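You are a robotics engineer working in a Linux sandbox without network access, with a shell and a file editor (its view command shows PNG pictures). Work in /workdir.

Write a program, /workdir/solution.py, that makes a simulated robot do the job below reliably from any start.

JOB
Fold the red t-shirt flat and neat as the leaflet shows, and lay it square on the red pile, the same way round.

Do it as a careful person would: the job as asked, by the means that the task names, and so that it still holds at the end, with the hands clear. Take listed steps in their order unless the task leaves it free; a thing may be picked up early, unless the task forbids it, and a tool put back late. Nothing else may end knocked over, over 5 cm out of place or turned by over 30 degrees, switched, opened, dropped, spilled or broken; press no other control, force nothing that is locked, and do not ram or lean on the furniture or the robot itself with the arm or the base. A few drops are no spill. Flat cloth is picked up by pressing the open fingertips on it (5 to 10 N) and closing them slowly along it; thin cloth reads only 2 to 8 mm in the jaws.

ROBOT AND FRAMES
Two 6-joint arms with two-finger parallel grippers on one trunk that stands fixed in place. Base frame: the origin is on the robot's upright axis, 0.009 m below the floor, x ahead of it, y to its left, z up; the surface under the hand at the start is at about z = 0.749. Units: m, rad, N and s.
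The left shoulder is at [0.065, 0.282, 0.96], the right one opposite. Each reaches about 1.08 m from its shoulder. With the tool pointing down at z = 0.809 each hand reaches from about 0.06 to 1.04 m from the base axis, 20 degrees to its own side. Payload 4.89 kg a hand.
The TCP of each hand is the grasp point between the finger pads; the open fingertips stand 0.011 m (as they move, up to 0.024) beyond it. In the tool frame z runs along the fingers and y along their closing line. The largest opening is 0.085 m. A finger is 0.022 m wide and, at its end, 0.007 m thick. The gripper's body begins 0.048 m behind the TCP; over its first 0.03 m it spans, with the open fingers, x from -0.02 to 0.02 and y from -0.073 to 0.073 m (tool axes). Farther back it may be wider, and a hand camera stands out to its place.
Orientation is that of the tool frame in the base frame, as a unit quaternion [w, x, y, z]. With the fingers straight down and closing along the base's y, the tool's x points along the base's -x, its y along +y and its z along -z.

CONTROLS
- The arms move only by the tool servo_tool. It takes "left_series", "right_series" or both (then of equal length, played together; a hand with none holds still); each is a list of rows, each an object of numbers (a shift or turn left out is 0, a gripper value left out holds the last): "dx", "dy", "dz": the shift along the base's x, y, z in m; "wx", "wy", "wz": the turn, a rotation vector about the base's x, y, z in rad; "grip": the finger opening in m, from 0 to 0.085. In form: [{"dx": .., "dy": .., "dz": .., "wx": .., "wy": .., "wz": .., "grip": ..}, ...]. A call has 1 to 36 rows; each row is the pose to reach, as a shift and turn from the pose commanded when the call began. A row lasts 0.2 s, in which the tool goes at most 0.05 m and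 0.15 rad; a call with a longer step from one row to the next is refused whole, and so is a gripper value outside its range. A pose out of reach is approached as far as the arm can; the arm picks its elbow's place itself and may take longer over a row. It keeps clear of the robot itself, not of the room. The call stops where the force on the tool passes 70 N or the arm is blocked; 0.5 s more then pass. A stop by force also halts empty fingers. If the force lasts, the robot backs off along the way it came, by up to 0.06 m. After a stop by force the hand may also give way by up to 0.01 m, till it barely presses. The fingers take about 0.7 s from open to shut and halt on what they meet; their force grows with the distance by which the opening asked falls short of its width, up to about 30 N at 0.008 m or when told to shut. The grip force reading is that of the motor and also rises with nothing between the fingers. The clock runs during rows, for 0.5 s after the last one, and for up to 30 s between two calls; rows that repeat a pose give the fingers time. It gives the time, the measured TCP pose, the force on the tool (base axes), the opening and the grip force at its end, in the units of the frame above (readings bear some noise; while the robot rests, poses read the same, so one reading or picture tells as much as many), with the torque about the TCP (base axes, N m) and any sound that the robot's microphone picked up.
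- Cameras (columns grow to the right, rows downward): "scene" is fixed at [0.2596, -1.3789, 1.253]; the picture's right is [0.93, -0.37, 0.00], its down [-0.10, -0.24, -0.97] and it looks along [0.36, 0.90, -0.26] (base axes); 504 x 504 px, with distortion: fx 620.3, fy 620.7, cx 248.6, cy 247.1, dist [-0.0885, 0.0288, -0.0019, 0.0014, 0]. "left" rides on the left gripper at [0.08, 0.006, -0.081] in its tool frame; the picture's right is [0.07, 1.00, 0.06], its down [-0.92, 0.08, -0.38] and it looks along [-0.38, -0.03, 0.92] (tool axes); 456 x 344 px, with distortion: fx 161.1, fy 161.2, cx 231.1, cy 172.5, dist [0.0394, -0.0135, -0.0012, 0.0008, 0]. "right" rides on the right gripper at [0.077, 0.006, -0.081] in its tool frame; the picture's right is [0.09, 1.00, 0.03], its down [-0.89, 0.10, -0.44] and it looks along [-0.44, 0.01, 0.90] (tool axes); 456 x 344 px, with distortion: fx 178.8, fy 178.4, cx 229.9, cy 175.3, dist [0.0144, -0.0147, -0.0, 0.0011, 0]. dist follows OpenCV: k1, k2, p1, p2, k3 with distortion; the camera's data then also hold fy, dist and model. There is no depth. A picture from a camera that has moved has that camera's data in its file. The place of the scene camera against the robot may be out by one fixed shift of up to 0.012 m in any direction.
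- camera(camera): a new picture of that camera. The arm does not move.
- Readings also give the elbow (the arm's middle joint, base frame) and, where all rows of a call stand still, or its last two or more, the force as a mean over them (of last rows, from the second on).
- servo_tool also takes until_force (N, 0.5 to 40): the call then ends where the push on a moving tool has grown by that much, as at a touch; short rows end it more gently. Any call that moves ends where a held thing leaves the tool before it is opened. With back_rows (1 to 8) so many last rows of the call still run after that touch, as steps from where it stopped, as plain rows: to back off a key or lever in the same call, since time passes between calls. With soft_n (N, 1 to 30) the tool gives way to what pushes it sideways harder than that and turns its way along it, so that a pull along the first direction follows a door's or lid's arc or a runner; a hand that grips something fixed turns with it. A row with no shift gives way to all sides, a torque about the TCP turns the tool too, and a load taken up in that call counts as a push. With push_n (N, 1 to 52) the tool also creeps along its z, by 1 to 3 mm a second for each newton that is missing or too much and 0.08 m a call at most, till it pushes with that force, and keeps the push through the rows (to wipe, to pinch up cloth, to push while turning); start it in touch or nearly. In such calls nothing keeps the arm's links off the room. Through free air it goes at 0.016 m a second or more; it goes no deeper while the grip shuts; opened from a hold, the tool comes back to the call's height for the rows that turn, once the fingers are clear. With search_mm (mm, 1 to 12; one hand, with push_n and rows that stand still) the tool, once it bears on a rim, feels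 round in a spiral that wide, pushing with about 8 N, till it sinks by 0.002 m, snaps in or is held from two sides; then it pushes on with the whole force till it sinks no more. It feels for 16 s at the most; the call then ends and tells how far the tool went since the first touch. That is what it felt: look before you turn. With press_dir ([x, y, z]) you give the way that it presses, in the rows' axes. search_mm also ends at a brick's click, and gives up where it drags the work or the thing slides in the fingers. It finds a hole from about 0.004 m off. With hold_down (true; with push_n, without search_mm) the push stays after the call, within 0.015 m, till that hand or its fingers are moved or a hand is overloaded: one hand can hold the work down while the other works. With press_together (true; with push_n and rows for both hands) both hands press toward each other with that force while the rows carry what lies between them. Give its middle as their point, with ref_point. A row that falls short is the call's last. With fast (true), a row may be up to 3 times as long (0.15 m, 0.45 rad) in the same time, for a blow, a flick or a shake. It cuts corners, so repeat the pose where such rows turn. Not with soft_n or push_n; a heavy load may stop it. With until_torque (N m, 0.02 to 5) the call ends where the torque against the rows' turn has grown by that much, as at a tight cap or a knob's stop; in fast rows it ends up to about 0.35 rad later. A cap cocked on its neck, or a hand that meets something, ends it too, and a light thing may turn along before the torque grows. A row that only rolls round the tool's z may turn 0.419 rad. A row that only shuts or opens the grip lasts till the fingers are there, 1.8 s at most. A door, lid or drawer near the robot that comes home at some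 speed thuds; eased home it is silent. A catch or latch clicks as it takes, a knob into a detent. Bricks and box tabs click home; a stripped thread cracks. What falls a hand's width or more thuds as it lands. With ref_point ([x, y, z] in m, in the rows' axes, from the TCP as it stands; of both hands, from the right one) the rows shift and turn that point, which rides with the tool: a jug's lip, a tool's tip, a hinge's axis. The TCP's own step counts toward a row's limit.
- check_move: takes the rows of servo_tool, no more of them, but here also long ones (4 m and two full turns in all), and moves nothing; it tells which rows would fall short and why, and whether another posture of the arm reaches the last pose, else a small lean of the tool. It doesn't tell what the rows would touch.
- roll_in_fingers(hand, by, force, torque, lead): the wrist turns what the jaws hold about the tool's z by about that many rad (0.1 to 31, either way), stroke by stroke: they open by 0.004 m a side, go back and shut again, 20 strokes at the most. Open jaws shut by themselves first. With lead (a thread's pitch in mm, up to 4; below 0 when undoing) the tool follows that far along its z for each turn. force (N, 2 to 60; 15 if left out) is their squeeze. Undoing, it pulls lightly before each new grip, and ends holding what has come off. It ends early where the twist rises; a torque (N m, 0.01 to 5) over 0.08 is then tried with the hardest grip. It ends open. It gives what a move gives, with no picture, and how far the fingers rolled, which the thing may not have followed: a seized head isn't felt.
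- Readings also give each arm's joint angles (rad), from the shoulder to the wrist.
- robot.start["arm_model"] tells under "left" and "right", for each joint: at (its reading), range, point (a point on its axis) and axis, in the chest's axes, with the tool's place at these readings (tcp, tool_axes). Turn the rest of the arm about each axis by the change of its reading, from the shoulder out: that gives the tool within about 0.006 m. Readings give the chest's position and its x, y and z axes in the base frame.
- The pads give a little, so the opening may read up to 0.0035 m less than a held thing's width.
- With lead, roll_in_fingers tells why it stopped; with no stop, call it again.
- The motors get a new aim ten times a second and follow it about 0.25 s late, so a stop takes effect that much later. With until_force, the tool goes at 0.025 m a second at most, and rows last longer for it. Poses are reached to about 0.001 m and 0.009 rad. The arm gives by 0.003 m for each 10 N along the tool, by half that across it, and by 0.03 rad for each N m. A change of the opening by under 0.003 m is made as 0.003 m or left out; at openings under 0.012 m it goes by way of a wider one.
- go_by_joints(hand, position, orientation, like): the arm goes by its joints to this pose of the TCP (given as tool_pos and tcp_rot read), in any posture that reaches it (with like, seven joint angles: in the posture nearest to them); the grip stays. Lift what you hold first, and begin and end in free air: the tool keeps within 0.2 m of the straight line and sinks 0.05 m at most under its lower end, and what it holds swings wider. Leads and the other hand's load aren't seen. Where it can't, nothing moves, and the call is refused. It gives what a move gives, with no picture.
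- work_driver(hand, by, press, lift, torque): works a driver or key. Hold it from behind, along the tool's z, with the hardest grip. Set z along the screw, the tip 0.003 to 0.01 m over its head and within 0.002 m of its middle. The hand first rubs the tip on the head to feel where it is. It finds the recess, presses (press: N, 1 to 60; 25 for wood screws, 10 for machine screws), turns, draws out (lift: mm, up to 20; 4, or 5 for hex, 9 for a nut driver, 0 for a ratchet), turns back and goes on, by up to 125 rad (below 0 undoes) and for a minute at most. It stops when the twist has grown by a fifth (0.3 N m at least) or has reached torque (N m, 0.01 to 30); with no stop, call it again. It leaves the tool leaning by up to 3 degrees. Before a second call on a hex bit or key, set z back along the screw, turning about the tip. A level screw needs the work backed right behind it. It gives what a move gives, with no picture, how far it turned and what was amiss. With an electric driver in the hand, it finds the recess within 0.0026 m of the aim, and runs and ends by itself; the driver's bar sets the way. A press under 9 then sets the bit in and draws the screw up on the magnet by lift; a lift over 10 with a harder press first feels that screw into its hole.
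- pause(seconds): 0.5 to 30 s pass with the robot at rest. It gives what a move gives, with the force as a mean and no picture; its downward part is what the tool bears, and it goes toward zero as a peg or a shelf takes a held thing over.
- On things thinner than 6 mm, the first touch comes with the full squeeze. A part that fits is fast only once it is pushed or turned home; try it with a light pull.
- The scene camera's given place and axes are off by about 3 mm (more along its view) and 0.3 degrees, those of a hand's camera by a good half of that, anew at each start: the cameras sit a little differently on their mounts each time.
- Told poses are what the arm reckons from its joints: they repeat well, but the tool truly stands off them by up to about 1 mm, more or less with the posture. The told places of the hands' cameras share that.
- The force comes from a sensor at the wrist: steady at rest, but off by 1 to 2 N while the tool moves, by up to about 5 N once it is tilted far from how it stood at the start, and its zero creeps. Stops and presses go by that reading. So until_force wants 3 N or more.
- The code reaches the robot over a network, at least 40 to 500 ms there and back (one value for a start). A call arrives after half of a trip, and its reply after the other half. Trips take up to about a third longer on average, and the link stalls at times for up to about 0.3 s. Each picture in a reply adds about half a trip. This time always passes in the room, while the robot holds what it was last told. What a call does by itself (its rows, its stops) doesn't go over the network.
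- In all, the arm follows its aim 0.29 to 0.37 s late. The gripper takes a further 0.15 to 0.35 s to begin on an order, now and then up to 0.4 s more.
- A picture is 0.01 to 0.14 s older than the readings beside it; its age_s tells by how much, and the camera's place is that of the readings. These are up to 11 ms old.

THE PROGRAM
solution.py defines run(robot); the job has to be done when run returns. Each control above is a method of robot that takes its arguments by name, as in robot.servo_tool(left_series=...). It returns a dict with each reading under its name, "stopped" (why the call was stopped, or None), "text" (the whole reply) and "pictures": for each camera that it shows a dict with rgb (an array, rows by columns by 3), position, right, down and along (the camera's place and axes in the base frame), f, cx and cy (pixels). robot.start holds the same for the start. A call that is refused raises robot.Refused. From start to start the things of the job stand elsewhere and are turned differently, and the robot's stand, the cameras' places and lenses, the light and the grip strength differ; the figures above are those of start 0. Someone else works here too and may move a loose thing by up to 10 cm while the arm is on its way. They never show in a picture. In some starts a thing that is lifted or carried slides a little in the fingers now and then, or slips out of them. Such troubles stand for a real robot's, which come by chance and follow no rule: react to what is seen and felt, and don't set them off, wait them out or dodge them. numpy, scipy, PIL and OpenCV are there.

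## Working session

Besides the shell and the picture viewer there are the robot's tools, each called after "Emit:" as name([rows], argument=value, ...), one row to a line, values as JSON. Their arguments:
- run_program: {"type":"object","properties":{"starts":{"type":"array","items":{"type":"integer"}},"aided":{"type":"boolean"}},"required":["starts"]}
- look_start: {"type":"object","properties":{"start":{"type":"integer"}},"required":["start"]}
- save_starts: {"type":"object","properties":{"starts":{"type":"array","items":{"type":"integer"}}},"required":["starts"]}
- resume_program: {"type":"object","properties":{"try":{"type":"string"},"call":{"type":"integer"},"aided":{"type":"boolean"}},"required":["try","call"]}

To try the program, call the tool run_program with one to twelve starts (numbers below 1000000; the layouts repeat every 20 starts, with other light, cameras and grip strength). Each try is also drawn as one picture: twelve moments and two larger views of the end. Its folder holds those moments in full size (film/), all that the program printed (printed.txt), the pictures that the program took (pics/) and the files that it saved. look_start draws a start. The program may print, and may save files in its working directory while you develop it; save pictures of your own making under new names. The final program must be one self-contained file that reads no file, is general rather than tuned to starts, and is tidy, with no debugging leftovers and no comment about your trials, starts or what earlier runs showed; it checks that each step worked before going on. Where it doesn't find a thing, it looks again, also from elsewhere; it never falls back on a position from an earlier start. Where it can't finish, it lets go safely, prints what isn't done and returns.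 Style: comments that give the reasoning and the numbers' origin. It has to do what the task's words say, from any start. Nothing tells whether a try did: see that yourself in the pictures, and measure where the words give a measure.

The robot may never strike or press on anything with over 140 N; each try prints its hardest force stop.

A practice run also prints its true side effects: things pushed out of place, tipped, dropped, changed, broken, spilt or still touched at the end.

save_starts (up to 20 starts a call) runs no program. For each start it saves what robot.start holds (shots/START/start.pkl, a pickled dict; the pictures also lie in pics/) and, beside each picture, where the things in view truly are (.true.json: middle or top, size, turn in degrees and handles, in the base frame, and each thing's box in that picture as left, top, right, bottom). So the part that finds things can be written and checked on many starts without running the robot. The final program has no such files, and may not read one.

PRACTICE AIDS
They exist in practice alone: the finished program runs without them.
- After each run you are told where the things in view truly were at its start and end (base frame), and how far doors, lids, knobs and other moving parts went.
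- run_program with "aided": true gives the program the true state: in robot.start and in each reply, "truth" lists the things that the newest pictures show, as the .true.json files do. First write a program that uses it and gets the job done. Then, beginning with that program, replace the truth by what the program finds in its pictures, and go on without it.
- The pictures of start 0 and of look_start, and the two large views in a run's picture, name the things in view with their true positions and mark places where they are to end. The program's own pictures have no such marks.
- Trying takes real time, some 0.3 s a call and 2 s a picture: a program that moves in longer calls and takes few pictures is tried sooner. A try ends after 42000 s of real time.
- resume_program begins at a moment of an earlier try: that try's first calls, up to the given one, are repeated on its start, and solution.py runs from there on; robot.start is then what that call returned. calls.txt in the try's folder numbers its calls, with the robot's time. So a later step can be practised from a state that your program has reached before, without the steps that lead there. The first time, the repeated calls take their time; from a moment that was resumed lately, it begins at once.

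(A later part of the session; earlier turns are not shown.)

```bash
cd /workdir && cat src/g_job.py
```

```text
# ---------------------------------------------------------------- handling cloth

HELD_WIDTH = 0.001             # empty jaws read 0; the task gives 2 mm at least for cloth
OVERSHOOT = 0
HOVER = 0.13                   # clears the heap and shows the camera the cloth below
BRISK = 0.08                   # m a row, for lifting


class Fingers:
    """Pressing, pinching and letting go."""

    def __init__(self, hands, scout):
        self.hands, self.scout, self.room = hands, scout, hands.room

    def holding(self):
        return [hand for hand in HANDS if HELD_WIDTH < self.hands.width(hand) < 0.028]

    def touching_height(self, pose, opening, thickness):
        """A pose's height when the higher finger meets the cloth or the lower one the table."""
        tool_x, tool_y, tool_z = np.abs(rotation_of(pose)[2])
        return (self.room.z + max(thickness - tool_y * opening / 2, tool_y * (opening / 2 + 0.007))
                + 0.011 * tool_x - tip_rise(opening) * tool_z)

    def press(self, sight, plan, opening, thickness, force):
        """Set the open fingertips on the cloth, after a last look that it has not been moved."""
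        hands = self.hands
        poses = {hand: track[0].copy() for hand, track in plan.items()}
        _, above = self.scout.planner.plan([[raised(pose, HOVER)] for pose in poses.values()],
                                           pressed=(), orders=[tuple(plan)], held=True)
        hands.go({hand: track[0] for hand, track in above.items()}, opening, plan)
        if not all(self.scout.still_there(sight, hand, plan[hand][0][:2]) for hand in poses):
            raise Setback('the shirt is no longer where it was seen')
        unloaded = {hand: hands.force(hand)[2] for hand in poses}
        for pose in poses.values():
            pose[2] = self.touching_height(pose, opening, thickness) - 0.001
        hands.follow({hand: [raised(pose, 0.025), pose] for hand, pose in poses.items()}, [ROW_SHIFT, 0.013])
        for _ in range(5):
            if all(hands.force(hand)[2] - unloaded[hand] > 2.5 for hand in poses):
                return
            hands.play({hand: np.array([hands.pose[hand]] * 3) for hand in poses}, push_n=force, press_dir=[0, 0, -1])
        raise Setback('the fingertips met nothing')

    def pinch(self, sight, plan, layers, opening=PINCH_OPENING):
        """Take the cloth's edge at the start of each hand's track.

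        One finger presses on the cloth and stays there while the other, just clear of the
        table, sweeps the edge up against it. So the rest of the shirt does not move.
        """
        hands = self.hands
        sweeps = {}
        for hand, track in plan.items():
            closing = rotation_of(track[0])[:, 1]
            inward = np.sign(np.diff(sight.depth(track[0][:2] + np.outer((-0.02, 0.02), closing[:2]))))
            sweeps[hand] = np.r_[inward * closing * opening / 2, 0, 0, 0]
        self.press(sight, plan, opening, layers * LAYER, PRESS_N)
        # The fingers lag the arm by about a row.
        shut, moved = np.array([[0, 0, 1, 2, 3, 4, 5, 5], [0, 0, 0, 1, 2, 3, 4, 5]]) / 5
        hands.play({hand: hands.pose[hand] + np.outer(moved, sweeps[hand]) for hand in plan},
                   opening * (1 - shut), push_n=PRESS_N, press_dir=[0, 0, -1])
        self.check_hold(plan)

    def check_hold(self, plan):
        if set(self.holding()) != set(plan):
            raise Setback('a hand has no cloth in it')

    def let_go(self, holders):
        """Open and draw the fingers back along themselves, then up."""
        hands = self.hands
        tracks = {hand: hands.arms[hand].drawn_in([hands.pose[hand], *withdrawn(hands.pose[hand])]) for hand in holders}
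        hands.follow(tracks, [ROW_SHIFT, 0.023, ROW_SHIFT], 0.03)


# ---------------------------------------------------------------- the job

FLAT_MISFIT = 0.045
WIDEST_HOLD = 0.56             # from a cuff to the far corner of the hem, less the bites
SLIDE_COST = 6.0               # what it is worth not to have to shift the shirt for a step


class Job:
    def __init__(self, robot):
        self.room = Room()
        self.hands = Hands(robot, self.room)
        self.planner = Planner(self.hands.arms, self.room)
        self.scout = Scout(self.hands, self.planner)
        self.fingers = Fingers(self.hands, self.scout)
        self.frame = None

    def plan(self, tracks, **options):
        cost, plan = self.planner.plan(tracks, **options)
        if cost > IMPOSSIBLE:
            raise Setback('the arms cannot reach for the next step')
        return plan

    def places(self, outline, angles):
        """Frames in which a shirt of this outline lies on the free part of the table."""
        middle = outline.mean(0)
        spots = self.room.spots(0.1)
        spots = spots[np.linalg.norm(spots, axis=1) < 1.05]
        frames = []
        for angle in angles:
            turn = Frame((0, 0), angle)
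            free = self.room.free(spots[:, None] + turn.world(outline[::12] - middle)).min(1)
            frames += [Frame(spot - turn.world(middle), angle) for spot in spots[free > 0.02]]
        return frames

    def rough_costs(self, frames, tracks_in, **options):
        tracks = np.array([tracks_in(frame, self.room.z) for frame in frames])
        return np.concatenate([self.planner.rough_cost(part, **options)
                               for part in np.array_split(tracks, len(tracks) // 60 + 1)])

    # Spreading

    def tips(self, sight):
        """Pairs of places to take a crumpled shirt by, best first: sharp corners far apart.

        A corner beside the print is part of the chest, not of a cuff or the hem.
        """
        found = []
        for k, angle, inward in sight.corners(widest=np.radians(140)):
            on_chest = len(sight.printed) and np.linalg.norm(sight.printed - sight.rim[k], axis=1).min() < 0.065
            found.append((sight.rim[k] + 1.2 * BITE * inward, inward, 0.05 * angle + 0.1 * on_chest))
        return sorted(itertools.combinations(found, 2),
                      key=lambda pair: pair[0][2] + pair[1][2] - np.linalg.norm(pair[0][0] - pair[1][0]))

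    def spread_tracks(self, spots, inward, frame, span, closing):
        """From two spots on the cloth up into the air, then laid out in this frame."""
        z = self.room.z
        return joined([[pinch_pose(spot, z, into), pose_at(spot, z + 0.04, into)] for spot, into in zip(spots, inward)],
                      lay_tracks(frame, z, span, closing), 2)

    def best_plan(self, options, tracks_of, tries=25, **settings):
        """Of options given as (rough cost, further cost, option), the cheapest that can be planned."""
        best = (IMPOSSIBLE, None, None)
        for count, (rough, further, option) in enumerate(sorted(options, key=lambda o: o[0] + o[1])):
            if rough + further >= best[0] or count > tries * (1 if best[1] else 20):
                break
            cost, plan = self.planner.plan(tracks_of(option), **settings)
            if cost + further < best[0]:
                best = (cost + further, plan, option)
        return best[1:]

    def shake_out(self, sight):
        """Take two tips, pull the cloth taut between them and lay it down again."""
        hands, z = self.hands, self.room.z
        frames = self.places(OUTLINE * [-1, 1], np.radians(np.arange(0, 360, 30)) + self.room.table.angle)
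        rough = self.rough_costs(frames, lambda frame, z: lay_tracks(frame, z, WIDEST_HOLD), pressed=())
        # What trails some 0.3 m behind the hands is to be taken next.
        trailing = self.rough_costs(frames, lambda frame, z: [
            [pinch_pose(frame.world((0.08, side * 0.17)), z, -frame.axes[0])] for side in (1, -1)])
        # It should also hang over the table, in case it slips, and have room to turn out wide.
        further = np.minimum(trailing, 20) + [
            20 * np.maximum(0.08 - self.room.free(frame.world([(-0.1, 0.3), (-0.1, -0.3), (TOP + 0.06, 0)])), 0).sum()
            + 2 * abs(frame.axes[1] @ unit(frame.centre)) for frame in frames]
        along_line = ((0, -1), (0, 1))
        for pair in self.tips(sight)[:6]:
            spots, inward, _ = map(np.array, zip(*pair))
            if self.planner.plan([[pinch_pose(tip[0], z, tip[1])] for tip in pair])[0] > IMPOSSIBLE:
                continue
            span = max(np.linalg.norm(spots[0] - spots[1]) - 0.02, 0.33)
            options = [(cost, more + 0.5 * abs(wrap(frame.angle + order * np.pi / 2 - angle_of(spots[0] - spots[1]))),
                        (frame, order)) for cost, more, frame in zip(rough, further, frames) for order in (1, -1)]
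            plan, option = self.best_plan(options, lambda option: [
                [*narrow[:5], *wide] for narrow, wide in zip(
                    self.spread_tracks(spots[::option[1]], inward[::option[1]], option[0], span, along_line),
                    lay_tracks(option[0], z, WIDEST_HOLD, along_line))])
            if plan:
                break
        else:
            return self.draw_near(sight)
        self.frame = option[0]
        self.fingers.pinch(sight, plan, 3)
        self.scout.shirt_at = self.frame.centre
        hands.follow({hand: track[1:5] for hand, track in plan.items()}, [0.02, BRISK, BRISK, BRISK])
        self.fingers.check_hold(plan)
        hands.follow({hand: track[5:6] for hand, track in plan.items()}, 0.005, until_force=4)
        # The cloth takes about 130 N a metre, so 24 mm less leaves 1 N of pull.
        span = np.linalg.norm((hands.pose['left'] - hands.pose['right'])[:2]) - 0.024
        nearer = np.r_[self.frame.axes[1] * (WIDEST_HOLD - span) / 2, 0, 0, 0, 0]
        hands.follow({hand: hands.arms[hand].drawn_in(track[5:] - side * nearer)
                      for side, (hand, track) in zip((1, -1), plan.items())})
        self.fingers.let_go(plan)

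    def draw_near(self, sight):
        """Drag a shirt that only one hand can take to the nearest roomy part of the table."""
        room = self.room
        spots = room.spots(0.16)
        goal = spots[np.argmin(np.max([np.linalg.norm(spots - arm.base[:2], axis=1)
                                       for arm in self.hands.arms.values()], 0))]
        options = [(0, angle - inward @ unit(sight.centre - goal), (sight.rim[k] + 1.2 * BITE * inward, inward))
                   for k, angle, inward in sight.corners(widest=np.radians(170))]
        plan, _ = self.best_plan(options, lambda tip: [[pinch_pose(tip[0], room.z, tip[1])] + [
            pose_at(tip[0] + share * (goal - sight.centre), room.z + height, tip[1])
            for share, height in ((0.1, 0.03), (1, 0.02))]], turns=(0, 0.5, -0.5))
        if not plan:
            raise GiveUp('the shirt is out of reach')
        self.fingers.pinch(sight, plan, 3)
        self.hands.follow({hand: track[1:] for hand, track in plan.items()}, 0.03)
        self.fingers.let_go(plan)
        self.scout.shirt_at = goal

    def folding_costs(self, frames, so_far):
        """For each place of the flat shirt, what the steps that follow would cost there."""
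        steps = [lambda frame, z: side_tracks(frame, z, 1), lambda frame, z: side_tracks(frame, z, -1),
                 hem_tracks, lift_tracks]
        costs = np.array([self.rough_costs(frames, step) for step in steps])

        def total(costs):
            return np.minimum(costs, SLIDE_COST).sum(0) + np.minimum(costs[:2].min(0), 3 * SLIDE_COST)

        # The rough costs ignore the other arm, so the promising places are planned in full.
        least = np.inf
        for k in np.argsort(total(costs) + so_far):
            if total(costs[:, k]) + so_far[k] < least + 1.5:
                costs[:, k] = [self.planner.plan(step(frames[k], self.room.z))[0] for step in steps]
                least = min(least, total(costs[:, k]) + so_far[k])
        return total(costs)

    def lay_by_hem(self, sight, hem):
        """Take the hem's corners, let the shirt hang and lay it face down."""
        z = self.room.z
        lying = Frame(hem.mean(0), angle_of(hem[1] - hem[0]) + np.pi / 2)
        up, left = lying.axes
        spots = np.array([within_edges(sight, corner + BITE * (up - side * left), side * left, -up)
                          for corner, side in zip(hem, (1, -1))])
        way = -1 if sight.shows_front(lying) else 1
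        frames = self.places(OUTLINE, lying.angle + (way < 0) * np.pi + np.radians(np.arange(-105, 106, 15)))
        rough = self.rough_costs(frames, lay_tracks, pressed=())
        frames, rough = [f for f, cost in zip(frames, rough) if cost < IMPOSSIBLE], rough[rough < IMPOSSIBLE]
        if not frames:
            return self.shake_out(sight)
        further = np.array([20 * max(0.05 - self.room.free(frame.world(OUTLINE[::12])).min(), 0)
                            + 1 - way * up @ frame.axes[0] for frame in frames])
        further += self.folding_costs(frames, rough + further)
        plan, frame = self.best_plan(zip(rough, further, frames), lambda frame: self.spread_tracks(
            spots[::way], [up, up], frame, 2 * (HALF_WIDTH - BITE) + 0.005, [(way, 0)] * 2))
        if not plan:
            return self.shake_out(sight)
        self.fingers.pinch(sight, plan, 2)
        self.frame, self.scout.shirt_at = frame, frame.centre
        self.hands.follow({hand: track[1:5] for hand, track in plan.items()}, [0.02, BRISK, BRISK, BRISK])
        self.fingers.check_hold(plan)
        self.hands.follow({hand: track[5:] for hand, track in plan.items()})
        self.fingers.let_go(plan)

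    # Folding

    def bring_within_reach(self, sight, outline, step, spots, **options):
        """Slide the shirt to the nearest place where a step can be done."""
        frame, z = self.frame, self.room.z
        goals = self.places(outline, frame.angle + np.radians(np.arange(-90, 91, 15)))
        costs = self.rough_costs(goals, step, **options)
        effort = [8 * np.linalg.norm(goal.world(outline) - frame.world(outline), axis=1).max() for goal in goals]
        candidates = []
        for k in np.argsort(costs + effort)[:80]:
            candidates.append((0, max(costs[k], self.planner.plan(step(goals[k], z))[0]) + effort[k], goals[k]))
        plan, goal = self.best_plan(candidates, lambda goal: slide_tracks(frame, goal, z, spots),
                                    pressed=range(5), turns=(0, 0.7, -0.7))
        if not plan:
            raise Setback('the shirt cannot be slid within reach')
        self.slide(sight, plan, goal)

    def slide(self, sight, plan, goal):
        hands = self.hands
        self.fingers.press(sight, plan, WIDE_OPEN, 2 * LAYER * SHIRT_AREA / sight.area, 5)
        level = {hand: track[1:] + np.r_[0, 0, hands.pose[hand][2] - track[0][2], 0, 0, 0] for hand, track in plan.items()}
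        hands.follow(level, 0.02, push_n=5, press_dir=[0, 0, -1])
        hands.follow({hand: [raised(hands.pose[hand], 0.08)] for hand in plan})
        self.frame, self.scout.shirt_at = goal, goal.centre

    def fold(self, sight, plan, layers):
        self.fingers.pinch(sight, plan, layers)
        self.hands.follow({hand: track[1:] for hand, track in plan.items()}, 0.035)
        self.fingers.check_hold(plan)
        self.fingers.let_go(plan)

    def fold_side(self, sight, done):
        sides = [side for side in (1, -1) if side not in done]
        cost, plan = min((self.planner.plan(side_tracks(self.frame, self.room.z, side, sight, 7)) for side in sides),
                         key=lambda found: found[0])
        if cost < IMPOSSIBLE:
            self.fold(sight, plan, 2)
        else:
            self.bring_within_reach(sight, folded_outline(done), lambda frame, z: side_tracks(frame, z, sides[0]),
                                    [(0.14, 0), (-0.14, 0)])

    def fold_hem(self, sight):
        cost, plan = self.planner.plan(hem_tracks(self.frame, self.room.z, sight, 7))
        if cost < IMPOSSIBLE:
            self.fold(sight, plan, 4)
        else:
            self.bring_within_reach(sight, folded_outline((1, -1)), hem_tracks, [(0.14, 0), (-0.12, 0)])

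    def put_on_pile(self, sight):
        hands = self.hands
        self.scout.measure_pile()
        if self.planner.plan(lift_tracks(self.frame, self.room.z, sight))[0] > IMPOSSIBLE:
            self.bring_within_reach(sight, folded_outline((1, -1), True), lift_tracks, [(TOP / 2, 0)])
            return False
        plan = self.pile_plan(sight)
        self.fingers.pinch(sight, plan, 4, CREASE_OPENING)
        hands.follow({hand: track[1:3] for hand, track in plan.items()})
        self.fingers.check_hold(plan)
        hands.follow({hand: track[3:] for hand, track in plan.items()}, [ROW_SHIFT] * 4 + [0.035] * 3 + [0.02])
        self.fingers.let_go(plan)
        return True

    def pile_plan(self, sight):
        room = self.room
        lifts = lift_tracks(self.frame, room.z, sight)
        span = np.linalg.norm((lifts[0][-1] - lifts[1][-1])[:2])
        for skew in -np.sign(room.pile.centre[1]) * np.radians(np.arange(OVERSHOOT, 31, 2)):
            cost, plan = self.planner.plan(joined(lifts, pile_tracks(room.pile, room.z + room.pile_height, span, skew)))
            if cost < IMPOSSIBLE:
                log('skew', np.degrees(skew), cost, span)
                return plan
        raise GiveUp('the pile is out of reach for two hands')

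    def recognise(self, sight):
        """Which sides are folded in and whether the hem is up, or None if the shirt is not in order."""
        best = (FLAT_MISFIT, None, self.frame)
        for state in (((), False), ((1,), False), ((-1,), False), ((1, -1), False), ((1, -1), True)):
            outline = resample(folded_outline(*state))
            if self.laid and abs(sight.area / cv2.contourArea(outline.astype(np.float32)) - 1) < 0.25:
                frame, misfit = sight.fit(outline, self.frame)
                log('fit', state, round(misfit, 3), frame.centre, round(np.degrees(frame.angle), 1))
                if misfit < best[0]:
                    best = (misfit, state, frame)
        self.frame = best[2]
        return best[1]

    def step(self):
        """Look at the shirt and do what it needs next. True once it is on the pile."""
        sight = self.scout.sight_shirt()
        state = self.recognise(sight)
        if not state or sight.shows_front(Frame(self.frame.world((-TOP, 0)), self.frame.angle)):
            hem = sight.hem()
            self.laid = hem is not None
            self.lay_by_hem(sight, hem) if self.laid else self.shake_out(sight)
        elif len(state[0]) < 2:
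            self.fold_side(sight, state[0])
        elif not state[1]:
            self.fold_hem(sight)
        else:
            return self.put_on_pile(sight)
        return False

    def put_down(self):
        """Lower whatever is still held onto the free part of the table and let go of it."""
        hands, room = self.hands, self.room
        holders = self.fingers.holding()
        if holders:
            middle = np.mean([hands.pose[hand] for hand in holders], 0)
            if middle[2] > room.z + 0.08:
                spots = room.spots(0.2)
                shift = spots[np.linalg.norm(spots - middle[:2], axis=1).argmin()] - middle[:2]
                hands.follow({hand: hands.arms[hand].drawn_in(
                    [hands.pose[hand] + np.r_[shift, drop, 0, 0, 0] for drop in (0, room.z + 0.08 - middle[2])]
                    if hand in holders else [raised(hands.pose[hand], 0.05), hands.home(hand)]) for hand in HANDS})
        self.fingers.let_go([hand for hand in HANDS if hand in holders or hands.pose[hand][2] < room.z + 0.1] or HANDS)

    def do(self):
        self.laid = False
        self.scout.survey()
        for _ in range(30):
            try:
                if self.step():
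                    return
            except Setback as setback:
                print('Trying again:', setback)
                self.put_down()
        raise GiveUp('the shirt did not come out folded')
```

```bash
cd /workdir && cat src/dev.py src/x2.py src/x6.py cfg.py build.sh ed.py env.py off.py mockall.sh lg.sh dry.py
```

```text
# ---------------- development only
import os, time, pickle, builtins
_LOG = open('log.txt', 'w')
def log(*a):
    with np.printoptions(precision=3, suppress=True, linewidth=200):
        builtins.print(*a, file=_LOG, flush=True)
try: START = int(os.getcwd().split('start')[-1].split('_')[0])
except ValueError: START = 0
class Spy:
    def __init__(s, robot):
        s.r = robot; s.start = robot.start; s.Refused = robot.Refused; s.n = 0; s.t0 = time.time(); s.truth = None; s.all = []; s.t = 0
    def camera(s, camera):
        r = s.r.camera(camera=camera); s.n += 1
        s.all = r.get('truth', [])
        for t in s.all:
            if t['name'] == 'red t-shirt' and t != s.truth:
                new = s.truth is None or t['own_corners'] != s.truth['own_corners']
                s.truth = t
                if new: log(f'#{s.n}   truth', t['own_corners'], t['neck'], t['top_z'], t['lies_open'])
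        return r
    def servo_tool(s, **k):
        import sys
        f = sys._getframe(1); names = []
        while f and len(names) < 2:
            if f.f_code.co_name not in ('play', 'follow'): names.append(f.f_code.co_name)
            f = f.f_back
        r = s.r.servo_tool(**k); s.n += 1
        if names[0] != 'go' or r['stopped']:
            log(f"#{s.n} [{time.time()-s.t0:.0f} t={r['time']} +{r['time']-s.t:.1f}] {names[0]}", *[f"{h[0]}:{np.round(r[h+'_tool_pos'],3).tolist()} F{r[h+'_ft_force']} w{r[h+'_width']} g{r[h+'_finger_force']}".replace(', ', ' ') for h in HANDS if h+'_series' in k], (r['stopped'] or '')[11:75])
        s.t = r['time']
        return r
    def __getattr__(s, name):
        s.n += 1
        return getattr(s.r, name)
_pic = Hands.picture
def _picture(self, hand):
    p = _pic(self, hand)
    os.makedirs('pk', exist_ok=True); pickle.dump(p, open(f'pk/{self.robot.n:03d}_{hand}.pkl', 'wb'))
    return p
Hands.picture = _picture
def mvs(job, centre, z, name, hand='right'):
    h = job.hands; pics = []
    for d in ((0, 0), (0.1, 0.02), (0.02, 0.11), (-0.11, 0.03), (-0.02, -0.11)):
        pics.append(h.look(centre - [0.03, 0], z - job.room.z + 0.26, centre + d, [hand]))
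    pickle.dump((pics, centre, z, h.robot.all), open(name + '.mvs', 'wb'))

VARIANT = {}
def _trace(cls, name):
    f = getattr(cls, name)
    def g(self, *a, **k):
        log(f'>> {name} cpu={time.process_time():.0f}')
        return f(self, *a, **k)
    setattr(cls, name, g)
for _n in ('shake_out','draw_near','lay_by_hem','bring_within_reach','fold_side','fold_hem','put_on_pile','put_down'): _trace(Job,_n)
_sight = Scout.sight_shirt
def _s(self):
    r = self.hands.robot
    s = _sight(self)
    pickle.dump((self.room.z, s.rim, s.printed, r.truth), open(f'pk/{r.n:03d}.sight', 'wb')); log('sight', r.n, s.centre, round(s.area, 4))
    self.count = getattr(self, 'count', 0) + 1
    if time.time() - r.t0 > LIMIT or self.count > 14: raise GiveUp('time')
    return s
Scout.sight_shirt = _s
_let = Fingers.let_go
def _l(self, holders):
    for h in self.holding(): self.hands.robot.camera(camera=h)
    _let(self, holders)
Fingers.let_go = _l
def print(*a): log('PRINT', *a); builtins.print(str(a[-1])[-60:])
LIMIT = 3600
_pd = Job.put_down
def _p(self):
    self.fails = getattr(self, 'fails', 0) + 1
    for h in HANDS: self.hands.robot.camera(camera=h)
    if self.fails > 3: raise GiveUp('fails')
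    _pd(self)
Job.put_down = _p
def run(robot):
    job = Job(Spy(robot))
    try:
        job.do()
        job.hands.look(job.room.pile.centre, 0.4)
        job.hands.look(job.room.pile.centre, 0.25, job.room.pile.centre + [0, .35], ['left'])
        job.hands.robot.camera(camera='scene')
    except GiveUp as why: print('Not done', why)

import glob
CFG = {}
exec(open('/workdir/cfg.py').read())
def load_job(robot):
    job = Job(Spy(robot)); R = pickle.load(open('/workdir/rooms.pkl', 'rb'))[ROOM]; r = job.room
    r.z = R['z']; r.table = Frame(*R['table'], TABLE_SIZE); r.leaflet = Frame(*R['leaflet'], LEAFLET_SIZE); r.pile = Frame(*R['pile'], (.23, .21)); r.pile_height = .06
    job.scout.shirt_at = np.array(FRAME[:2]); job.frame = Frame(FRAME[:2], np.radians(FRAME[2])); job.laid = True
    sight = job.scout.shirt_in([pickle.load(open(glob.glob(f'/workdir/{SRC}/pk/{n:03d}_*.pkl')[0], 'rb')) for n in PICS])[0]
    return job, sight
def run(robot):
    job, sight = load_job(robot)
    try: experiment(job, sight)
    except Setback as e:
        log('SETBACK', e); print('SETBACK', e)
        for c in ('scene', *HANDS): job.hands.robot.camera(camera=c)
ROOM=122; SRC='runs/013_start122'; PICS=(119,121,123); FRAME=(0.55,0.143,181.6)
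def nudge(job, spot, shift, force):
    hands=job.hands; z=job.room.z+job.room.pile_height; pile=job.room.pile
    pose=pose_at(pile.world(spot), z+0.06, pile.axes[1])
    hands.go({'right':raised(pose,0.02)},0.085)
    hands.follow({'right':[raised(pose,-0.062)]},0.02)
    hands.play({'right':np.array([hands.pose['right']]*6)},push_n=force,press_dir=[0,0,-1])
    hands.follow({'right':[hands.pose['right']+np.r_[np.array(shift)@pile.axes,0,0,0,0]]},0.01,push_n=force,press_dir=[0,0,-1])
    hands.follow({'right':[raised(hands.pose['right'],0.06)]}); hands.robot.camera(camera='scene')
def experiment(job, sight):
    hands=job.hands; cam=lambda *c:[hands.robot.camera(camera=x) for x in c]; room=job.room
    pile=room.pile; room.pile=Frame(pile.world((-.05,.02)),pile.angle,pile.size)
    plan = job.pile_plan(sight); room.pile=pile
    log(hands.clearance({h:p[5:] for h,p in plan.items()}), *[t[5:] for t in plan.values()])
    if 'DRY' in globals(): return
    job.scout.still_there=lambda *a:True
    job.fingers.pinch(sight, plan, 4, CREASE_OPENING)
    hands.follow({hand: track[1:7] for hand, track in plan.items()})
    hands.follow({hand: track[7:] for hand, track in plan.items()}, [0.035]*3+[0.02])
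    job.fingers.let_go(plan)
    mvs(job, room.pile.centre, room.z+.06, 'end')
    cam('scene')
    nudge(job,(-0.03,0.02),(0.05,-.02),5)
    mvs(job, room.pile.centre, room.z+.06, 'pat')
    cam('scene')
#!/bin/bash
cd /workdir/src; cat a_head.py b_vision.py c_arms.py d_shirt.py e_scout.py f_moves.py g_job.py "$@" > ../solution.py; python3 -m py_compile ../solution.py
def sub(f,a,b,n=1):
    f='/workdir/src/'+f+'.py'; s=open(f).read(); assert a in s,(f,a); assert n==0 or s.count(a)==n,(f,a,s.count(a)); open(f,'w').write(s.replace(a,b))
def between(f,a,b,new):
    f='/workdir/src/'+f+'.py'; s=open(f).read(); i=s.index(a); j=s.index(b,i+1) if b else len(s); open(f,'w').write(s[:i]+new+s[j:])
import sys; sys.path.insert(0,"/workdir")
import pickle,sys,glob,tools,json
exec(''.join(open(f'/workdir/src/{n}.py').read() for n in ('a_head','b_vision','c_arms','d_shirt','e_scout','f_moves')))
np.set_printoptions(precision=3,suppress=True,linewidth=200)
S0=pickle.load(open('/workdir/shots/2/start.pkl','rb')); arms={h:Arm(h,S0) for h in HANDS}; ROOMS=pickle.load(open('/workdir/rooms.pkl','rb'))
L=lambda f:pickle.load(open(f,'rb'))
log=print
def room_of(i):
    R=ROOMS[i]; r=Room(); r.z=R['z']; r.table=Frame(*R['table'],TABLE_SIZE); r.leaflet=Frame(*R['leaflet'],LEAFLET_SIZE); r.pile=Frame(*R['pile'],(.23,.21)); r.pile_height=.06; return r
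def why(pl,tracks,order,pressed=(0,)):
    for h,t in zip(order,tracks):
        for half in (0,np.pi):
            P,B,C=pl.choices(h,t,pressed,half); b,o,s=arms[h].shape(P[:,0])
            print(h,half>0,'cost',C.min(-1).round(1),'over',o.round(2),'spare',s.round(2),'room',pl.room.gap(b).round(2))
"""offline Job on saved pictures"""
import os,sys,pickle,glob
sys.path.insert(0,'/workdir'); import tools
exec(''.join(open(f'/workdir/src/{n}.py').read() for n in ('a_head','b_vision','c_arms','d_shirt','e_scout','f_moves','g_job')))
np.set_printoptions(precision=3,suppress=True,linewidth=200); log=print
L=lambda f:pickle.load(open(f,'rb'))
class R0: start=L('/workdir/shots/2/start.pkl'); Refused=KeyError
def job_of(run,st):
    job=Job(R0); d=f'/workdir/runs/{run}_start{st}'; r=job.room
    R=L(d+'/room.pkl') if os.path.exists(d+'/room.pkl') else L('/workdir/rooms.pkl')[int(st)]
    r.z=R['z']; r.table=Frame(*R['table'],TABLE_SIZE); r.leaflet=Frame(*R['leaflet'],LEAFLET_SIZE); r.pile=Frame(*R['pile'],(.23,.21)); r.pile_height=R.get('pile_height',.06); job.dir=d
    return job
def sight_of(job,k):
    S=L(f'{job.dir}/pk/{k:03d}.sight'); job.scout.shirt_at=S[1].mean(0); job.truth=S[3]; job.pics=[]
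    for n in range(k,0,-2):
        f=glob.glob(f'{job.dir}/pk/{n:03d}_*.pkl')
        if not f or len(job.pics)>=3 and not len(job.scout.shirt_in(job.pics)[1]): break
        job.pics.append(L(f[0]))
    return job.scout.shirt_in(job.pics)[0]
def all_sights(pattern):
    for f in sorted(glob.glob(pattern)):
        run,st=f.split('/')[1].split('_start'); job=job_of(run,st); k=int(os.path.basename(f)[:3]); yield f'{run}/{st}:{k}',job,sight_of(job,k)
export OMP_NUM_THREADS=1 OPENBLAS_NUM_THREADS=1; cd /workdir
echo "$@" | xargs -n1 -P2 sh -c 'timeout 500 python3 mock.py $0 > mk/$0.out 2>&1'
for i in "$@"; do tail -3 mk/$i.out | cut -c1-200; echo '   ' $(grep '>>' mk/m_start$i/log.txt | cut -d' ' -f2 | cut -c1-9) $(grep -m1 'fit ((), F' mk/m_start$i/log.txt|cut -c16-); grep -h 'Trying\|Not done' mk/m_start$i/log.txt | sort | uniq -c | head -3|cut -c1-150; done
#!/bin/bash
# compact log: lg.sh run start
grep -v '^still\| press \| feel \|truth' runs/$1_start$2/log.txt | sed -E 's/ F\[[^]]*\]//g; s/ g[0-9.]+//g; s/ t=[0-9.]+//' | cut -c1-${3:-170}
"""run the resume experiment's planning offline"""
import os,sys,pickle
os.makedirs('/workdir/mk/dry_start0',exist_ok=True); os.chdir('/workdir/mk/dry_start0')
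exec(compile(open('/workdir/solution.py').read(),'/workdir/solution.py','exec'))
np.set_printoptions(precision=3,suppress=True,linewidth=200); log=builtins.print
class R: start=pickle.load(open('/workdir/shots/2/start.pkl','rb')); Refused=KeyError
job,sight=load_job(R)
exec(sys.argv[1])
```

```bash
cd /workdir && cat mock.py mvs.py mkroom.py prof.py sights.py shot.py endview.py tools.py | cut -c1-260
```

```text
"""kinematic stand-in for the robot: python3 mock.py ROOM [START]"""
import sys,os,pickle,time
i=int(sys.argv[1]); st=sys.argv[2] if len(sys.argv)>2 else str(i)
R=pickle.load(open('/workdir/rooms.pkl','rb'))[i]; S0=pickle.load(open('/workdir/shots/2/start.pkl','rb'))
d=f'/workdir/mk/m_start{st}'; os.system(f'rm -rf {d}'); os.makedirs(d); os.chdir(d)
exec(compile(open('/workdir/solution.py').read(),'/workdir/solution.py','exec'))
SEEN=set()
def pf(p,R,y):
    q=pose_from(p,R); q[3]=y+wrap(q[3]-y); return q
def warn(*a):
    f=sys._getframe(2); n=[]
    while f: n.append(f.f_code.co_name); f=f.f_back
    k=(a[0],*[x for x in n if x not in('servo_tool','play','follow','g')][:3])
    if k not in SEEN: SEEN.add(k); builtins.print(*a,*k[1:])
class Mock:
    class Refused(Exception): pass
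    def __init__(s):
        s.start=S0; s.p={h:np.array(S0[h+'_tool_pos']) for h in HANDS}; s.R={h:Rotation.from_quat(np.roll(S0[h+'_tcp_rot'],-1)).as_matrix() for h in HANDS}
        s.w={h:.085 for h in HANDS}; s.f={h:0 for h in HANDS}; s.t=0; s.awake=0; s.hold={}; s.arms={h:Arm(h,S0) for h in HANDS}; s.yaw={h:0 for h in HANDS}
        g=lattice(np.arange(-.3,.3,.003),np.arange(-.3,.3,.003)).reshape(-1,2); poly=OUTLINE[::4].astype('f4')
        s.M=g[[cv2.pointPolygonTest(poly,tuple(q),False)>0 for q in g]]
        v=TOP-s.M[:,0]; s.pr=(v>.103)&(np.abs(s.M[:,1])<(0.2-v)*.44)|(np.abs(v-.235)<.014)&(np.abs(s.M[:,1])<.063); s.up=np.ones(len(s.M),bool); s.lay=np.zeros(len(s.M))
        s.X=Frame(R['heap'][0],R['heap'][1]-np.pi/2).world(s.M*[.3,.42]); s.heap=True; s.up[:]=False
        s.table=Frame(*R['table'],TABLE_SIZE); s.pile=Frame(*R['pile'],(.228,.205)); s.z=R['z']
    def tip(s,h): return s.p[h]+.024*s.R[h][:,2]
    def floor(s,h):
        t=s.tip(h); Rm=np.abs(s.R[h][2]); b=s.z+.06*(s.pile.outside(t)<0); on=np.linalg.norm(s.X-t[:2],axis=1).min()<.02
        return b+max(.006*on-Rm[1]*s.w[h]/2,Rm[1]*(s.w[h]/2+.007))+.011*Rm[0]-tip_rise(s.w[h])
    def reply(s,stopped=None):
        r={'time':round(s.t,1),'stopped':stopped,'text':''}
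        for h in HANDS: r.update({h+'_tool_pos':s.p[h].round(4).tolist(),h+'_tcp_rot':np.roll(Rotation.from_matrix(s.R[h]).as_quat(),1).tolist(),h+'_ft_force':[0,0,s.f[h]],h+'_torque':[0,0,0],h+'_width':.0035 if h in s.hold else round(s.w[h],4),h+'_finger_forc
        return r
    def servo_tool(s,left_series=None,right_series=None,fast=False,until_force=None,push_n=None,**k):
        ser={h:x for h,x in (('left',left_series),('right',right_series)) if x}; p0=dict(s.p); R0=dict(s.R); n=len(next(iter(ser.values()))); assert n<=36
        t0={h:s.tip(h) for h in ser}; stop=None; T=s.t
        for j in range(n):
            s.t+=.2
            for h,rows in ser.items():
                r=rows[j]; p=p0[h]+[r.get(c,0) for c in('dx','dy','dz')]; Rm=Rotation.from_rotvec([r.get(c,0) for c in('wx','wy','wz')]).as_matrix()@R0[h]
                m=3 if fast else 1
                if np.linalg.norm(p-s.p[h])>.05*m+.01*bool(push_n) or Rotation.from_matrix(Rm@s.R[h].T).magnitude()>.15*m: raise s.Refused(f'row {j} too long {np.linalg.norm(p-s.p[h])} {Rotation.from_matrix(Rm@s.R[h].T).magnitude()}')
                s.p[h],s.R[h]=p,Rm; s.w[h]=r.get('grip',s.w[h]); assert 0<=s.w[h]<=.085
                pen=s.floor(h)-s.tip(h)[2]; s.f[h]=0
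                if push_n or pen>0:
                    s.f[h]=7; s.p[h]=p+[0,0,pen]
                    if until_force: stop='as much as was asked'
                    elif pen>.004 and not push_n: warn('  !! pressed',h,round(pen,3))
            P={h:pf(s.p[h],s.R[h],s.yaw[h]) for h in HANDS}; s.yaw={h:P[h][3] for h in HANDS}; sh={h:s.arms[h].shape(P[h]) for h in HANDS}
            for h in ser:
                if sh[h][1]>.008 or sh[h][2]<-.04: warn('  !! reach',h,j,P[h].round(2),sh[h][1].round(3),sh[h][2].round(3))
            if gap_between(sh['left'][0],sh['right'][0])<-.01: warn('  !! arms',j,gap_between(sh['left'][0],sh['right'][0]).round(3))
            for h in ser:
                dist=np.linalg.norm(s.X-s.tip(h)[:2],axis=1)
                if s.w[h]<.002 and h not in s.hold and s.f[h] and dist.min()<.01: s.hold[h]=None; s.top=0; s.trail=[]
                if h in s.hold and push_n: s.hold[h]=(s.tip(h)[:2],P[h][3])
            if s.hold:
                mid=np.mean([s.tip(h) for h in s.hold],0); s.top=max(s.top,mid[2]-s.z); s.trail.append(mid)
                if until_force and len(s.hold)==2 and np.linalg.norm(s.tip('left')-s.tip('right'))>.46: stop='as much as was asked'
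                if all(s.w[h]>.01 for h in s.hold): s.release()
            if stop: break
        s.t+=.7
        if push_n and all(s.w[h]>.06 for h in ser):
            a=np.mean([t0[h] for h in ser],0)[:2]; b=np.mean([s.tip(h) for h in ser],0)[:2]; h=list(ser)[0]
            s.X=Frame(b,wrap(s.yaw[h]-pf(p0[h],R0[h],0)[3])).world(s.X-a)
        if s.hold or push_n or (not until_force and min(min(s.tip(h)[2],t0[h][2]) for h in ser)<s.z+.04): s.awake+=s.t-T
        return s.reply(stop)
    def release(s):
        A=np.array([v[0] for v in s.hold.values()]); B=np.array([s.tip(h)[:2] for h in s.hold]); tr=np.array(s.trail); a,b=A.mean(0),B.mean(0)
        if s.top>.3:
            back=unit(tr[np.flatnonzero(tr[:,2]>s.z+.2)[-1],:2]-b)
            if s.pile.outside(b)<0:
                u=unit(s.X.mean(0)-a); s.X=Frame(b,angle_of(back)).world(Frame(a,angle_of(u)).local(s.X)*[1,-1]); s.up=~s.up; s.lay=-s.lay
            elif s.heap:
                l=unit(s.tip('left')[:2]-s.tip('right')[:2]); v=TOP-.16-s.M[:,0]; s.X=b+np.abs(v)[:,None]*back+s.M[:,1:]*l*.95
                s.up=(v<0)^(left_of(back)@l<0); s.lay=s.up*1.; s.heap=False
            else:
                l0=unit(A[0]-A[1]); u=left_of(l0); u*=np.sign((s.X.mean(0)-a)@u); l1=unit(B[0]-B[1]); k=np.linalg.norm(s.X-A[0],axis=1).argmin()
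                s.up[:]=s.up[k]^((left_of(u)@l0)*(left_of(back)@l1)<0); s.lay[:]=0
                s.X=b+(s.M[:,:1]+TOP-.025)*back+s.M[:,1:]*np.sign(s.M[k,1])*l1
        elif s.top<.035: s.X=s.X+b-a
        else:
            u=unit(b-a); e=(s.X-(a+b)/2)@u; m=e<0; s.X[m]-=2*e[m,None]*u; s.up[m]=~s.up[m]; s.lay[m]=2*s.lay.max()+1-s.lay[m]
        s.hold={}
    def camera(s,camera):
        s.t+=.3
        h=camera if camera in HANDS else 'left'; p=dict(S0['pictures'][h]); R0=Rotation.from_quat(np.roll(S0[h+'_tcp_rot'],-1)).as_matrix(); D=s.R[h]@R0.T
        p['position']=s.p[h]+D@(np.array(p['position'])-S0[h+'_tool_pos']); p['dist']=[0]*5; p['fy']=p['f']
        for k in('right','down','along'): p[k]=D@p[k]
        u,v=np.meshgrid(np.arange(456),np.arange(344)); ray=((u-p['cx'])/p['f'])[...,None]*p['right']+((v-p['cy'])/p['f'])[...,None]*p['down']+p['along']
        hit=lambda z:(p['position']+ray*((z-p['position'][2])/np.minimum(ray[...,2:],-1e-3)))[...,:2]
        im=np.full((344,456,3),130,'u1'); q=hit(s.z+.055); im[s.pile.outside(q)<0]=(170,50,50); l=s.pile.local(q); vv=.114-l[...,0]; im[(vv>.103)&(np.abs(l[...,1])<(.2-vv)*.44)]=(230,200,80)
        tex=np.zeros((600,600),'u1'); o=np.argsort(s.lay,kind='stable'); c=np.rint((s.X[o]+[0,1.2])/.004).astype(int); tex[c[:,1],c[:,0]]=1+(s.pr&s.up)[o]
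        q=((hit(s.z+(.07 if s.pile.outside(s.X.mean(0))<0 else .004))+[0,1.2])/.004).astype('f4'); t=cv2.remap(cv2.medianBlur(tex,3),q,None,cv2.INTER_NEAREST); im[t==1]=(170,50,50); im[t==2]=(230,200,80)
        p['rgb']=im; return dict(s.reply(),pictures={camera:p})
def survey(self):
    r=self.room; r.z=R['z']; r.table=Frame(*R['table'],TABLE_SIZE); r.leaflet=Frame(*R['leaflet'],LEAFLET_SIZE); r.pile=Frame(*R['pile'],(.23,.21)); r.pile_height=.06; self.shirt_at=np.array(R['heap'][0]); self.measure_pile()
Scout.survey=survey
REC=[]
_play=Hands.play
def play(self,rows,grip=None,**o):
    r=_play(self,rows,grip,**o); REC.append((sys._getframe(1).f_code.co_name+'/'+sys._getframe(2).f_code.co_name,{h:(np.array([self.pose[h]]) if 'until_force' in o else v) for h,v in rows.items()},self.width('right'))); return r
Hands.play=play
m=Mock(); t0=time.time(); print=log
run(m); builtins.print('room',i,'sim',round(m.t),'awake',round(m.awake),'cpu',round(time.time()-t0),'on pile',m.pile.local(m.X).min(0).round(3),m.pile.local(m.X).max(0).round(3))
pickle.dump(REC,open('rec.pkl','wb'))
"""mvs.py file:x,y,angle ..."""
exec(open('/workdir/env.py').read())
def heights(pics,fr,z0,res=.001,half=.16,zs=np.arange(-.012,.06,.0015)):
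    s=np.arange(half,-half,-res); xy=fr.world(lattice(s,s)); vol=[]; cols=[]; reds=[]
    for dz in zs:
        ims=[];ms=[];cs=[]
        for p in pics:
            u,v,sh=project(p,np.dstack([xy,np.full(xy.shape[:2],z0+dz)])); u=u.astype('f4'); v=v.astype('f4')
            c=cv2.remap(p['rgb'].astype('f4'),u,v,cv2.INTER_CUBIC); sh&=cv2.remap(p['hidden'],u,v,cv2.INTER_NEAREST)==0
            g=np.log(np.maximum(c,0).sum(-1)+20); g=cv2.GaussianBlur(g,(0,0),1.0)-cv2.GaussianBlur(g,(0,0),3.5); g/=np.sqrt(cv2.GaussianBlur(g*g,(0,0),4)+1e-5)
            ims.append(g*sh); ms.append(sh); cs.append(c*sh[...,None])
        ims=np.array(ims); n=np.sum(ms,0); vol.append(cv2.GaussianBlur(((ims.sum(0)**2-(ims**2).sum(0))/np.maximum(n*(n-1),1)).astype('f4'),(0,0),4.5))
        cols.append(np.sum(cs,0)/np.maximum(n,1)[...,None]); reds.append(ndimage.binary_fill_holes(np.all([(redness(c+1)>.22)|~m for c,m in zip(cs,ms)],0)))
    vol=np.array(vol); k=vol.argmax(0); k=cv2.medianBlur(k.astype('u1'),7)
    col=np.take_along_axis(np.array(cols),k[None,...,None].astype(int),0)[0]; ok=np.take_along_axis(np.array(reds),k[None].astype(int),0)[0]&(vol.max(0)>.2)
    return zs[k],col,ok
def render(f,fr):
    pics,c,z,truth=L(f); H,col,ok=heights(pics,fr,z)
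    hm=cv2.applyColorMap(np.clip(H/.05*255,0,255).astype('u1'),cv2.COLORMAP_JET)[...,::-1]*ok[...,None]; out=[]
    for im in (np.clip(col,0,255).astype('u1'),hm.astype('u1')):
        im=np.ascontiguousarray(im); cv2.rectangle(im,(160-107,160-122),(160+107,160+122),(255,255,255),1); out.append(im)
    inner=ok.copy(); inner[:50]=inner[275:]=False; inner[:,:62]=inner[:,258:]=False
    t=[t for t in truth if t['name']=='red t-shirt']
    print(f,'height pct 5/50/90/99',(np.percentile(H[inner],[5,50,90,99])*1000).round(),*([round((t[0]['top_z']-z)*1000),(fr.local(np.array(t[0]['corners']))*1000).round().astype(int).tolist()] if t else []))
    cv2.putText(out[0],f.split('/',1)[1].replace('_start','/'),(3,14),0,.5,(255,255,0),1)
    return np.vstack(out)
if __name__=='__main__':
    ims=[]
    for a in sys.argv[1:]:
        if ':' in a: f,q=a.split(':'); q=eval(q); fr=Frame(q[:2],np.radians(q[2]))
        else: f=a
        ims.append(render(f,fr))
    tools.save('v/a.png',tools.grid(ims,min(len(ims),6)))
"""mkroom.py run start z pile_call shirtx shirty calls..."""
exec(open('/workdir/env.py').read())
run,st,z,pc=sys.argv[1:5]; z=float(z); d=f'runs/{run}_start{st}'
P=lambda n:L(glob.glob(f'{d}/pk/{int(n):03d}_*.pkl')[0])
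pics=[P(n) for n in (2,3,5,6)]
sc=[f for f in sorted(glob.glob(d+'/pics/*scene.png'))][1]
sh=find_shirts(pics,z); allp=pics+[tools.loadpic(sc)]
t=find_table(allp,z,sh[0]); l=find_leaflet(allp,z,t); sh=find_shirts(pics,z,t); p,pr=find_pile(P(pc),z+.055,sh[1])
R=dict(z=z,table=(t.centre,t.angle),leaflet=(l.centre,l.angle),pile=(p.centre,p.angle),heap=(sh[0],0))
print(R,p.size); ROOMS[int(st)]=R; pickle.dump(ROOMS,open('rooms.pkl','wb'))
"""prof.py glob: half widths of recognised states in the fitted frame"""
exec(open('/workdir/off.py').read())
import re
for d in sorted(glob.glob(sys.argv[1])):
    k=None; fits={}
    for l in open(d+'/log.txt'):
        if l.startswith('sight'): k=int(l.split()[1])
        m=re.match(r'fit (.*\)) ([\d.]+) \[ ?(\S+) +(\S+) *\] (\S+)',l)
        if m and float(m[2])<fits.get(k,(0,.07))[1]: fits[k]=(m[1],float(m[2]),Frame((float(m[3]),float(m[4])),np.radians(float(m[5]))))
    for k,(st,mis,fr) in fits.items():
        z,rim,pr,t=L(f'{d}/pk/{k:03d}.sight')[:4]; q=fr.local(rim); mm=lambda v:str(np.rint(np.array(v)*1000).astype(int).tolist()).replace(' ','')
        al=[a for a in(-.21,-.1,.02,.11,.18) if (np.abs(q[:,0]-a)<.004).any()]
        print(d[5:].replace('_start','/'),k,st.replace(' ','').replace('False','F'),mis,'L',mm([q[np.abs(q[:,0]-a)<.004,1].max() for a in al]),'R',mm([-q[np.abs(q[:,0]-a)<.004,1].min() for a in al]),'len',mm([q[:,0].min(),q[:,0].max()]),*(['own',mm(fr.local(np
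"""sights.py cols half res 'glob of .sight' : top views (x up, y left)"""
import sys,glob,pickle,os,tools,numpy as np,cv2
n,half,res=int(sys.argv[1]),float(sys.argv[2]),float(sys.argv[3]); ims=[]
for g in sys.argv[4:]:
  for f in sorted(glob.glob(g)):
    z,rim,pr,t=pickle.load(open(f,'rb'))[:4]; k=int(os.path.basename(f)[:3]); c=(rim.max(0)+rim.min(0))/2
    ps=[pickle.load(open(q,'rb')) for q in sorted(glob.glob(os.path.dirname(f)+'/*.pkl')) if k-3<=int(os.path.basename(q)[:3])<=k]
    A=dict(x0=c[0]-half,x1=c[0]+half,y0=c[1]-half,y1=c[1]+half,res=res)
    def hid(p): return 1-tools.ortho(p,z+.005,rgb=1-p['hidden'],**A)
    ps.sort(key=lambda p:hid(p).mean()); im=tools.ortho(ps[0],z+.005,**A)
    if len(ps)>1: h=hid(ps[0])>0; im[h]=tools.ortho(ps[1],z+.005,**A)[h]
    px=lambda q:np.stack([(A['y1']-np.array(q)[...,1])/res,(A['x1']-np.array(q)[...,0])/res],-1).round().astype(int)
    for q in px(rim[::4]): cv2.circle(im,tuple(q),0,(0,255,0))
    if t:
        for j,q in enumerate(t['own_corners']+[t['neck']]): cv2.circle(im,tuple(px(q)),2,(0,0,255),-1); cv2.putText(im,'0123n'[j],tuple(px(q)+3),0,.4,(255,255,255))
    cv2.putText(im,f.split('start')[-1].replace('pk/','')[:-6]+(f" top {1000*(t['top_z']-z):.0f}" if t else ''),(3,14),0,.5,(255,255,0),1); ims.append(im)
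tools.save('v/a.png',tools.grid(ims,n))
"""shot.py cols scale run/start:call,call ..."""
import sys,glob
from tools import *
def pics(d):
    calls=[int(l.split()[0]) for l in open(d+'/calls.txt') if l.split()[-1]=='camera']
    fs=[f for f in sorted(glob.glob(d+'/pics/*.png')) if '/000_' not in f]
    return dict(zip(calls[::-1],fs[::-1]))
if __name__=='__main__':
  ims=[]; s=float(sys.argv[2])
  for a in sys.argv[3:]:
    r,cs=a.split(':'); P=pics('runs/%s_start%s'%tuple(r.split('/')))
    for c in cs.split(','):
      lo,hi=(c.split('-')*2)[:2]
      for k in sorted(P):
        if not int(lo)<=k<=int(hi): continue
        f=P[k]; im=cv2.imread(f)[...,::-1].copy()
        if 'scene' not in f: im=im[::-1,::-1].copy()
        else: im=im[160:,24:480].copy()
        im=cv2.resize(im,None,fx=s,fy=s,interpolation=cv2.INTER_AREA if s<1 else cv2.INTER_CUBIC)
        cv2.putText(im,f'{r}:{k} {f.split("_")[-1][0]}',(3,14),0,.5,(255,255,0),1); ims.append(im)
  save('v/a.png',grid(ims,int(sys.argv[1])))
"""endview.py run/start pilex piley yawdeg : top views of last hand pictures in the pile's frame + scene crop"""
exec(open('/workdir/env.py').read())
def top(p,pile,z,res=.0007,half=.165):
    s=np.arange(half,-half,-res); xy=pile.world(lattice(s,s)); u,v=tools.project(p,np.dstack([xy,np.full(xy.shape[:2],z)]))
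    im=cv2.remap(p['rgb'],u.astype('f4'),v.astype('f4'),cv2.INTER_CUBIC)
    for g,c in((0,(0,255,0)),(.018,(0,200,255)),(-.018,(0,200,255))):
        a=((half-np.array([.1075+g,.122+g]))/res).astype(int); b=((half+np.array([.1075+g,.122+g]))/res).astype(int); cv2.rectangle(im,tuple(map(int,a)),tuple(map(int,b)),c,1)
    return im
def crop(p,X,w=170,s=2.77):
    u,v=tools.project(p,np.array(X)); return cv2.warpAffine(p['rgb'],np.array([[s,0,(w/2-u)*s],[0,s,(w/2-v)*s]]),(int(w*s),int(w*s)),flags=cv2.INTER_CUBIC)
if __name__=='__main__':
    d='runs/%s_start%s'%tuple(sys.argv[1].split('/')); x,y,zt,yaw=map(float,sys.argv[2:6]); pile=Frame((x,y),np.radians(yaw+90))
    fs=sorted(glob.glob(d+'/pics/*.png'))[-int(sys.argv[6]):]; ims=[]
    for f in fs:
        p=tools.loadpic(f)
        steep=abs(unit(np.array([x,y,zt])-p['position'])[2])>.85
        if steep: ims.append(top(p,pile,zt+.02))
        else:
            w=int(.36*p['f']/np.linalg.norm(np.array([x,y,zt])-p['position'])); ims.append(crop(p,(x,y,zt),w,471/w))
            if np.array(p['down'])[2]>0: ims[-1]=ims[-1][::-1,::-1].copy()
    tools.save('v/a.png',tools.grid(ims,min(3,len(ims))))
import numpy as np, cv2, pickle, json
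def project(p, X):
    X=np.asarray(X,float); R=np.array([p['right'],p['down'],p['along']],float)
    c=(X-np.array(p['position']))@R.T
    z=c[...,2]; x=c[...,0]/z; y=c[...,1]/z
    k1,k2,p1,p2,k3=p.get('dist',[0]*5); r2=x*x+y*y
    g=1+k1*r2+k2*r2*r2+k3*r2**3
    xd=x*g+2*p1*x*y+p2*(r2+2*x*x); yd=y*g+p1*(r2+2*y*y)+2*p2*x*y
    u=p['f']*xd+p['cx']; v=p.get('fy',p['f'])*yd+p['cy']
    bad=(z<=0.01)|(r2>3.6)
    return np.where(bad,-1e4,u),np.where(bad,-1e4,v)
def ortho(p,z,x0=0.1,x1=1.5,y0=-1.0,y1=0.9,res=0.005,rgb=None):
    xs=np.arange(x1,x0,-res); ys=np.arange(y1,y0,-res)
    X,Y=np.meshgrid(xs,ys,indexing='ij')
    u,v=project(p,np.stack([X,Y,X*0+z],-1))
    return cv2.remap(p['rgb'] if rgb is None else rgb,u.astype('f4'),v.astype('f4'),cv2.INTER_LINEAR)
def grid(ims,n):
    ims=list(ims)
    h=max(i.shape[0] for i in ims); w=max(i.shape[1] for i in ims)
    ims=[cv2.copyMakeBorder(i,0,h-i.shape[0],0,w-i.shape[1],cv2.BORDER_CONSTANT) for i in ims]
    while len(ims)%n: ims.append(ims[0]*0)
    return np.vstack([np.hstack(ims[i:i+n]) for i in range(0,len(ims),n)])
def save(n,im): cv2.imwrite(n,np.ascontiguousarray(im[...,::-1]))
def loadpic(f):
    p=json.load(open(f[:-4]+'.json')); p['rgb']=np.ascontiguousarray(cv2.imread(f)[...,::-1]); return p
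```

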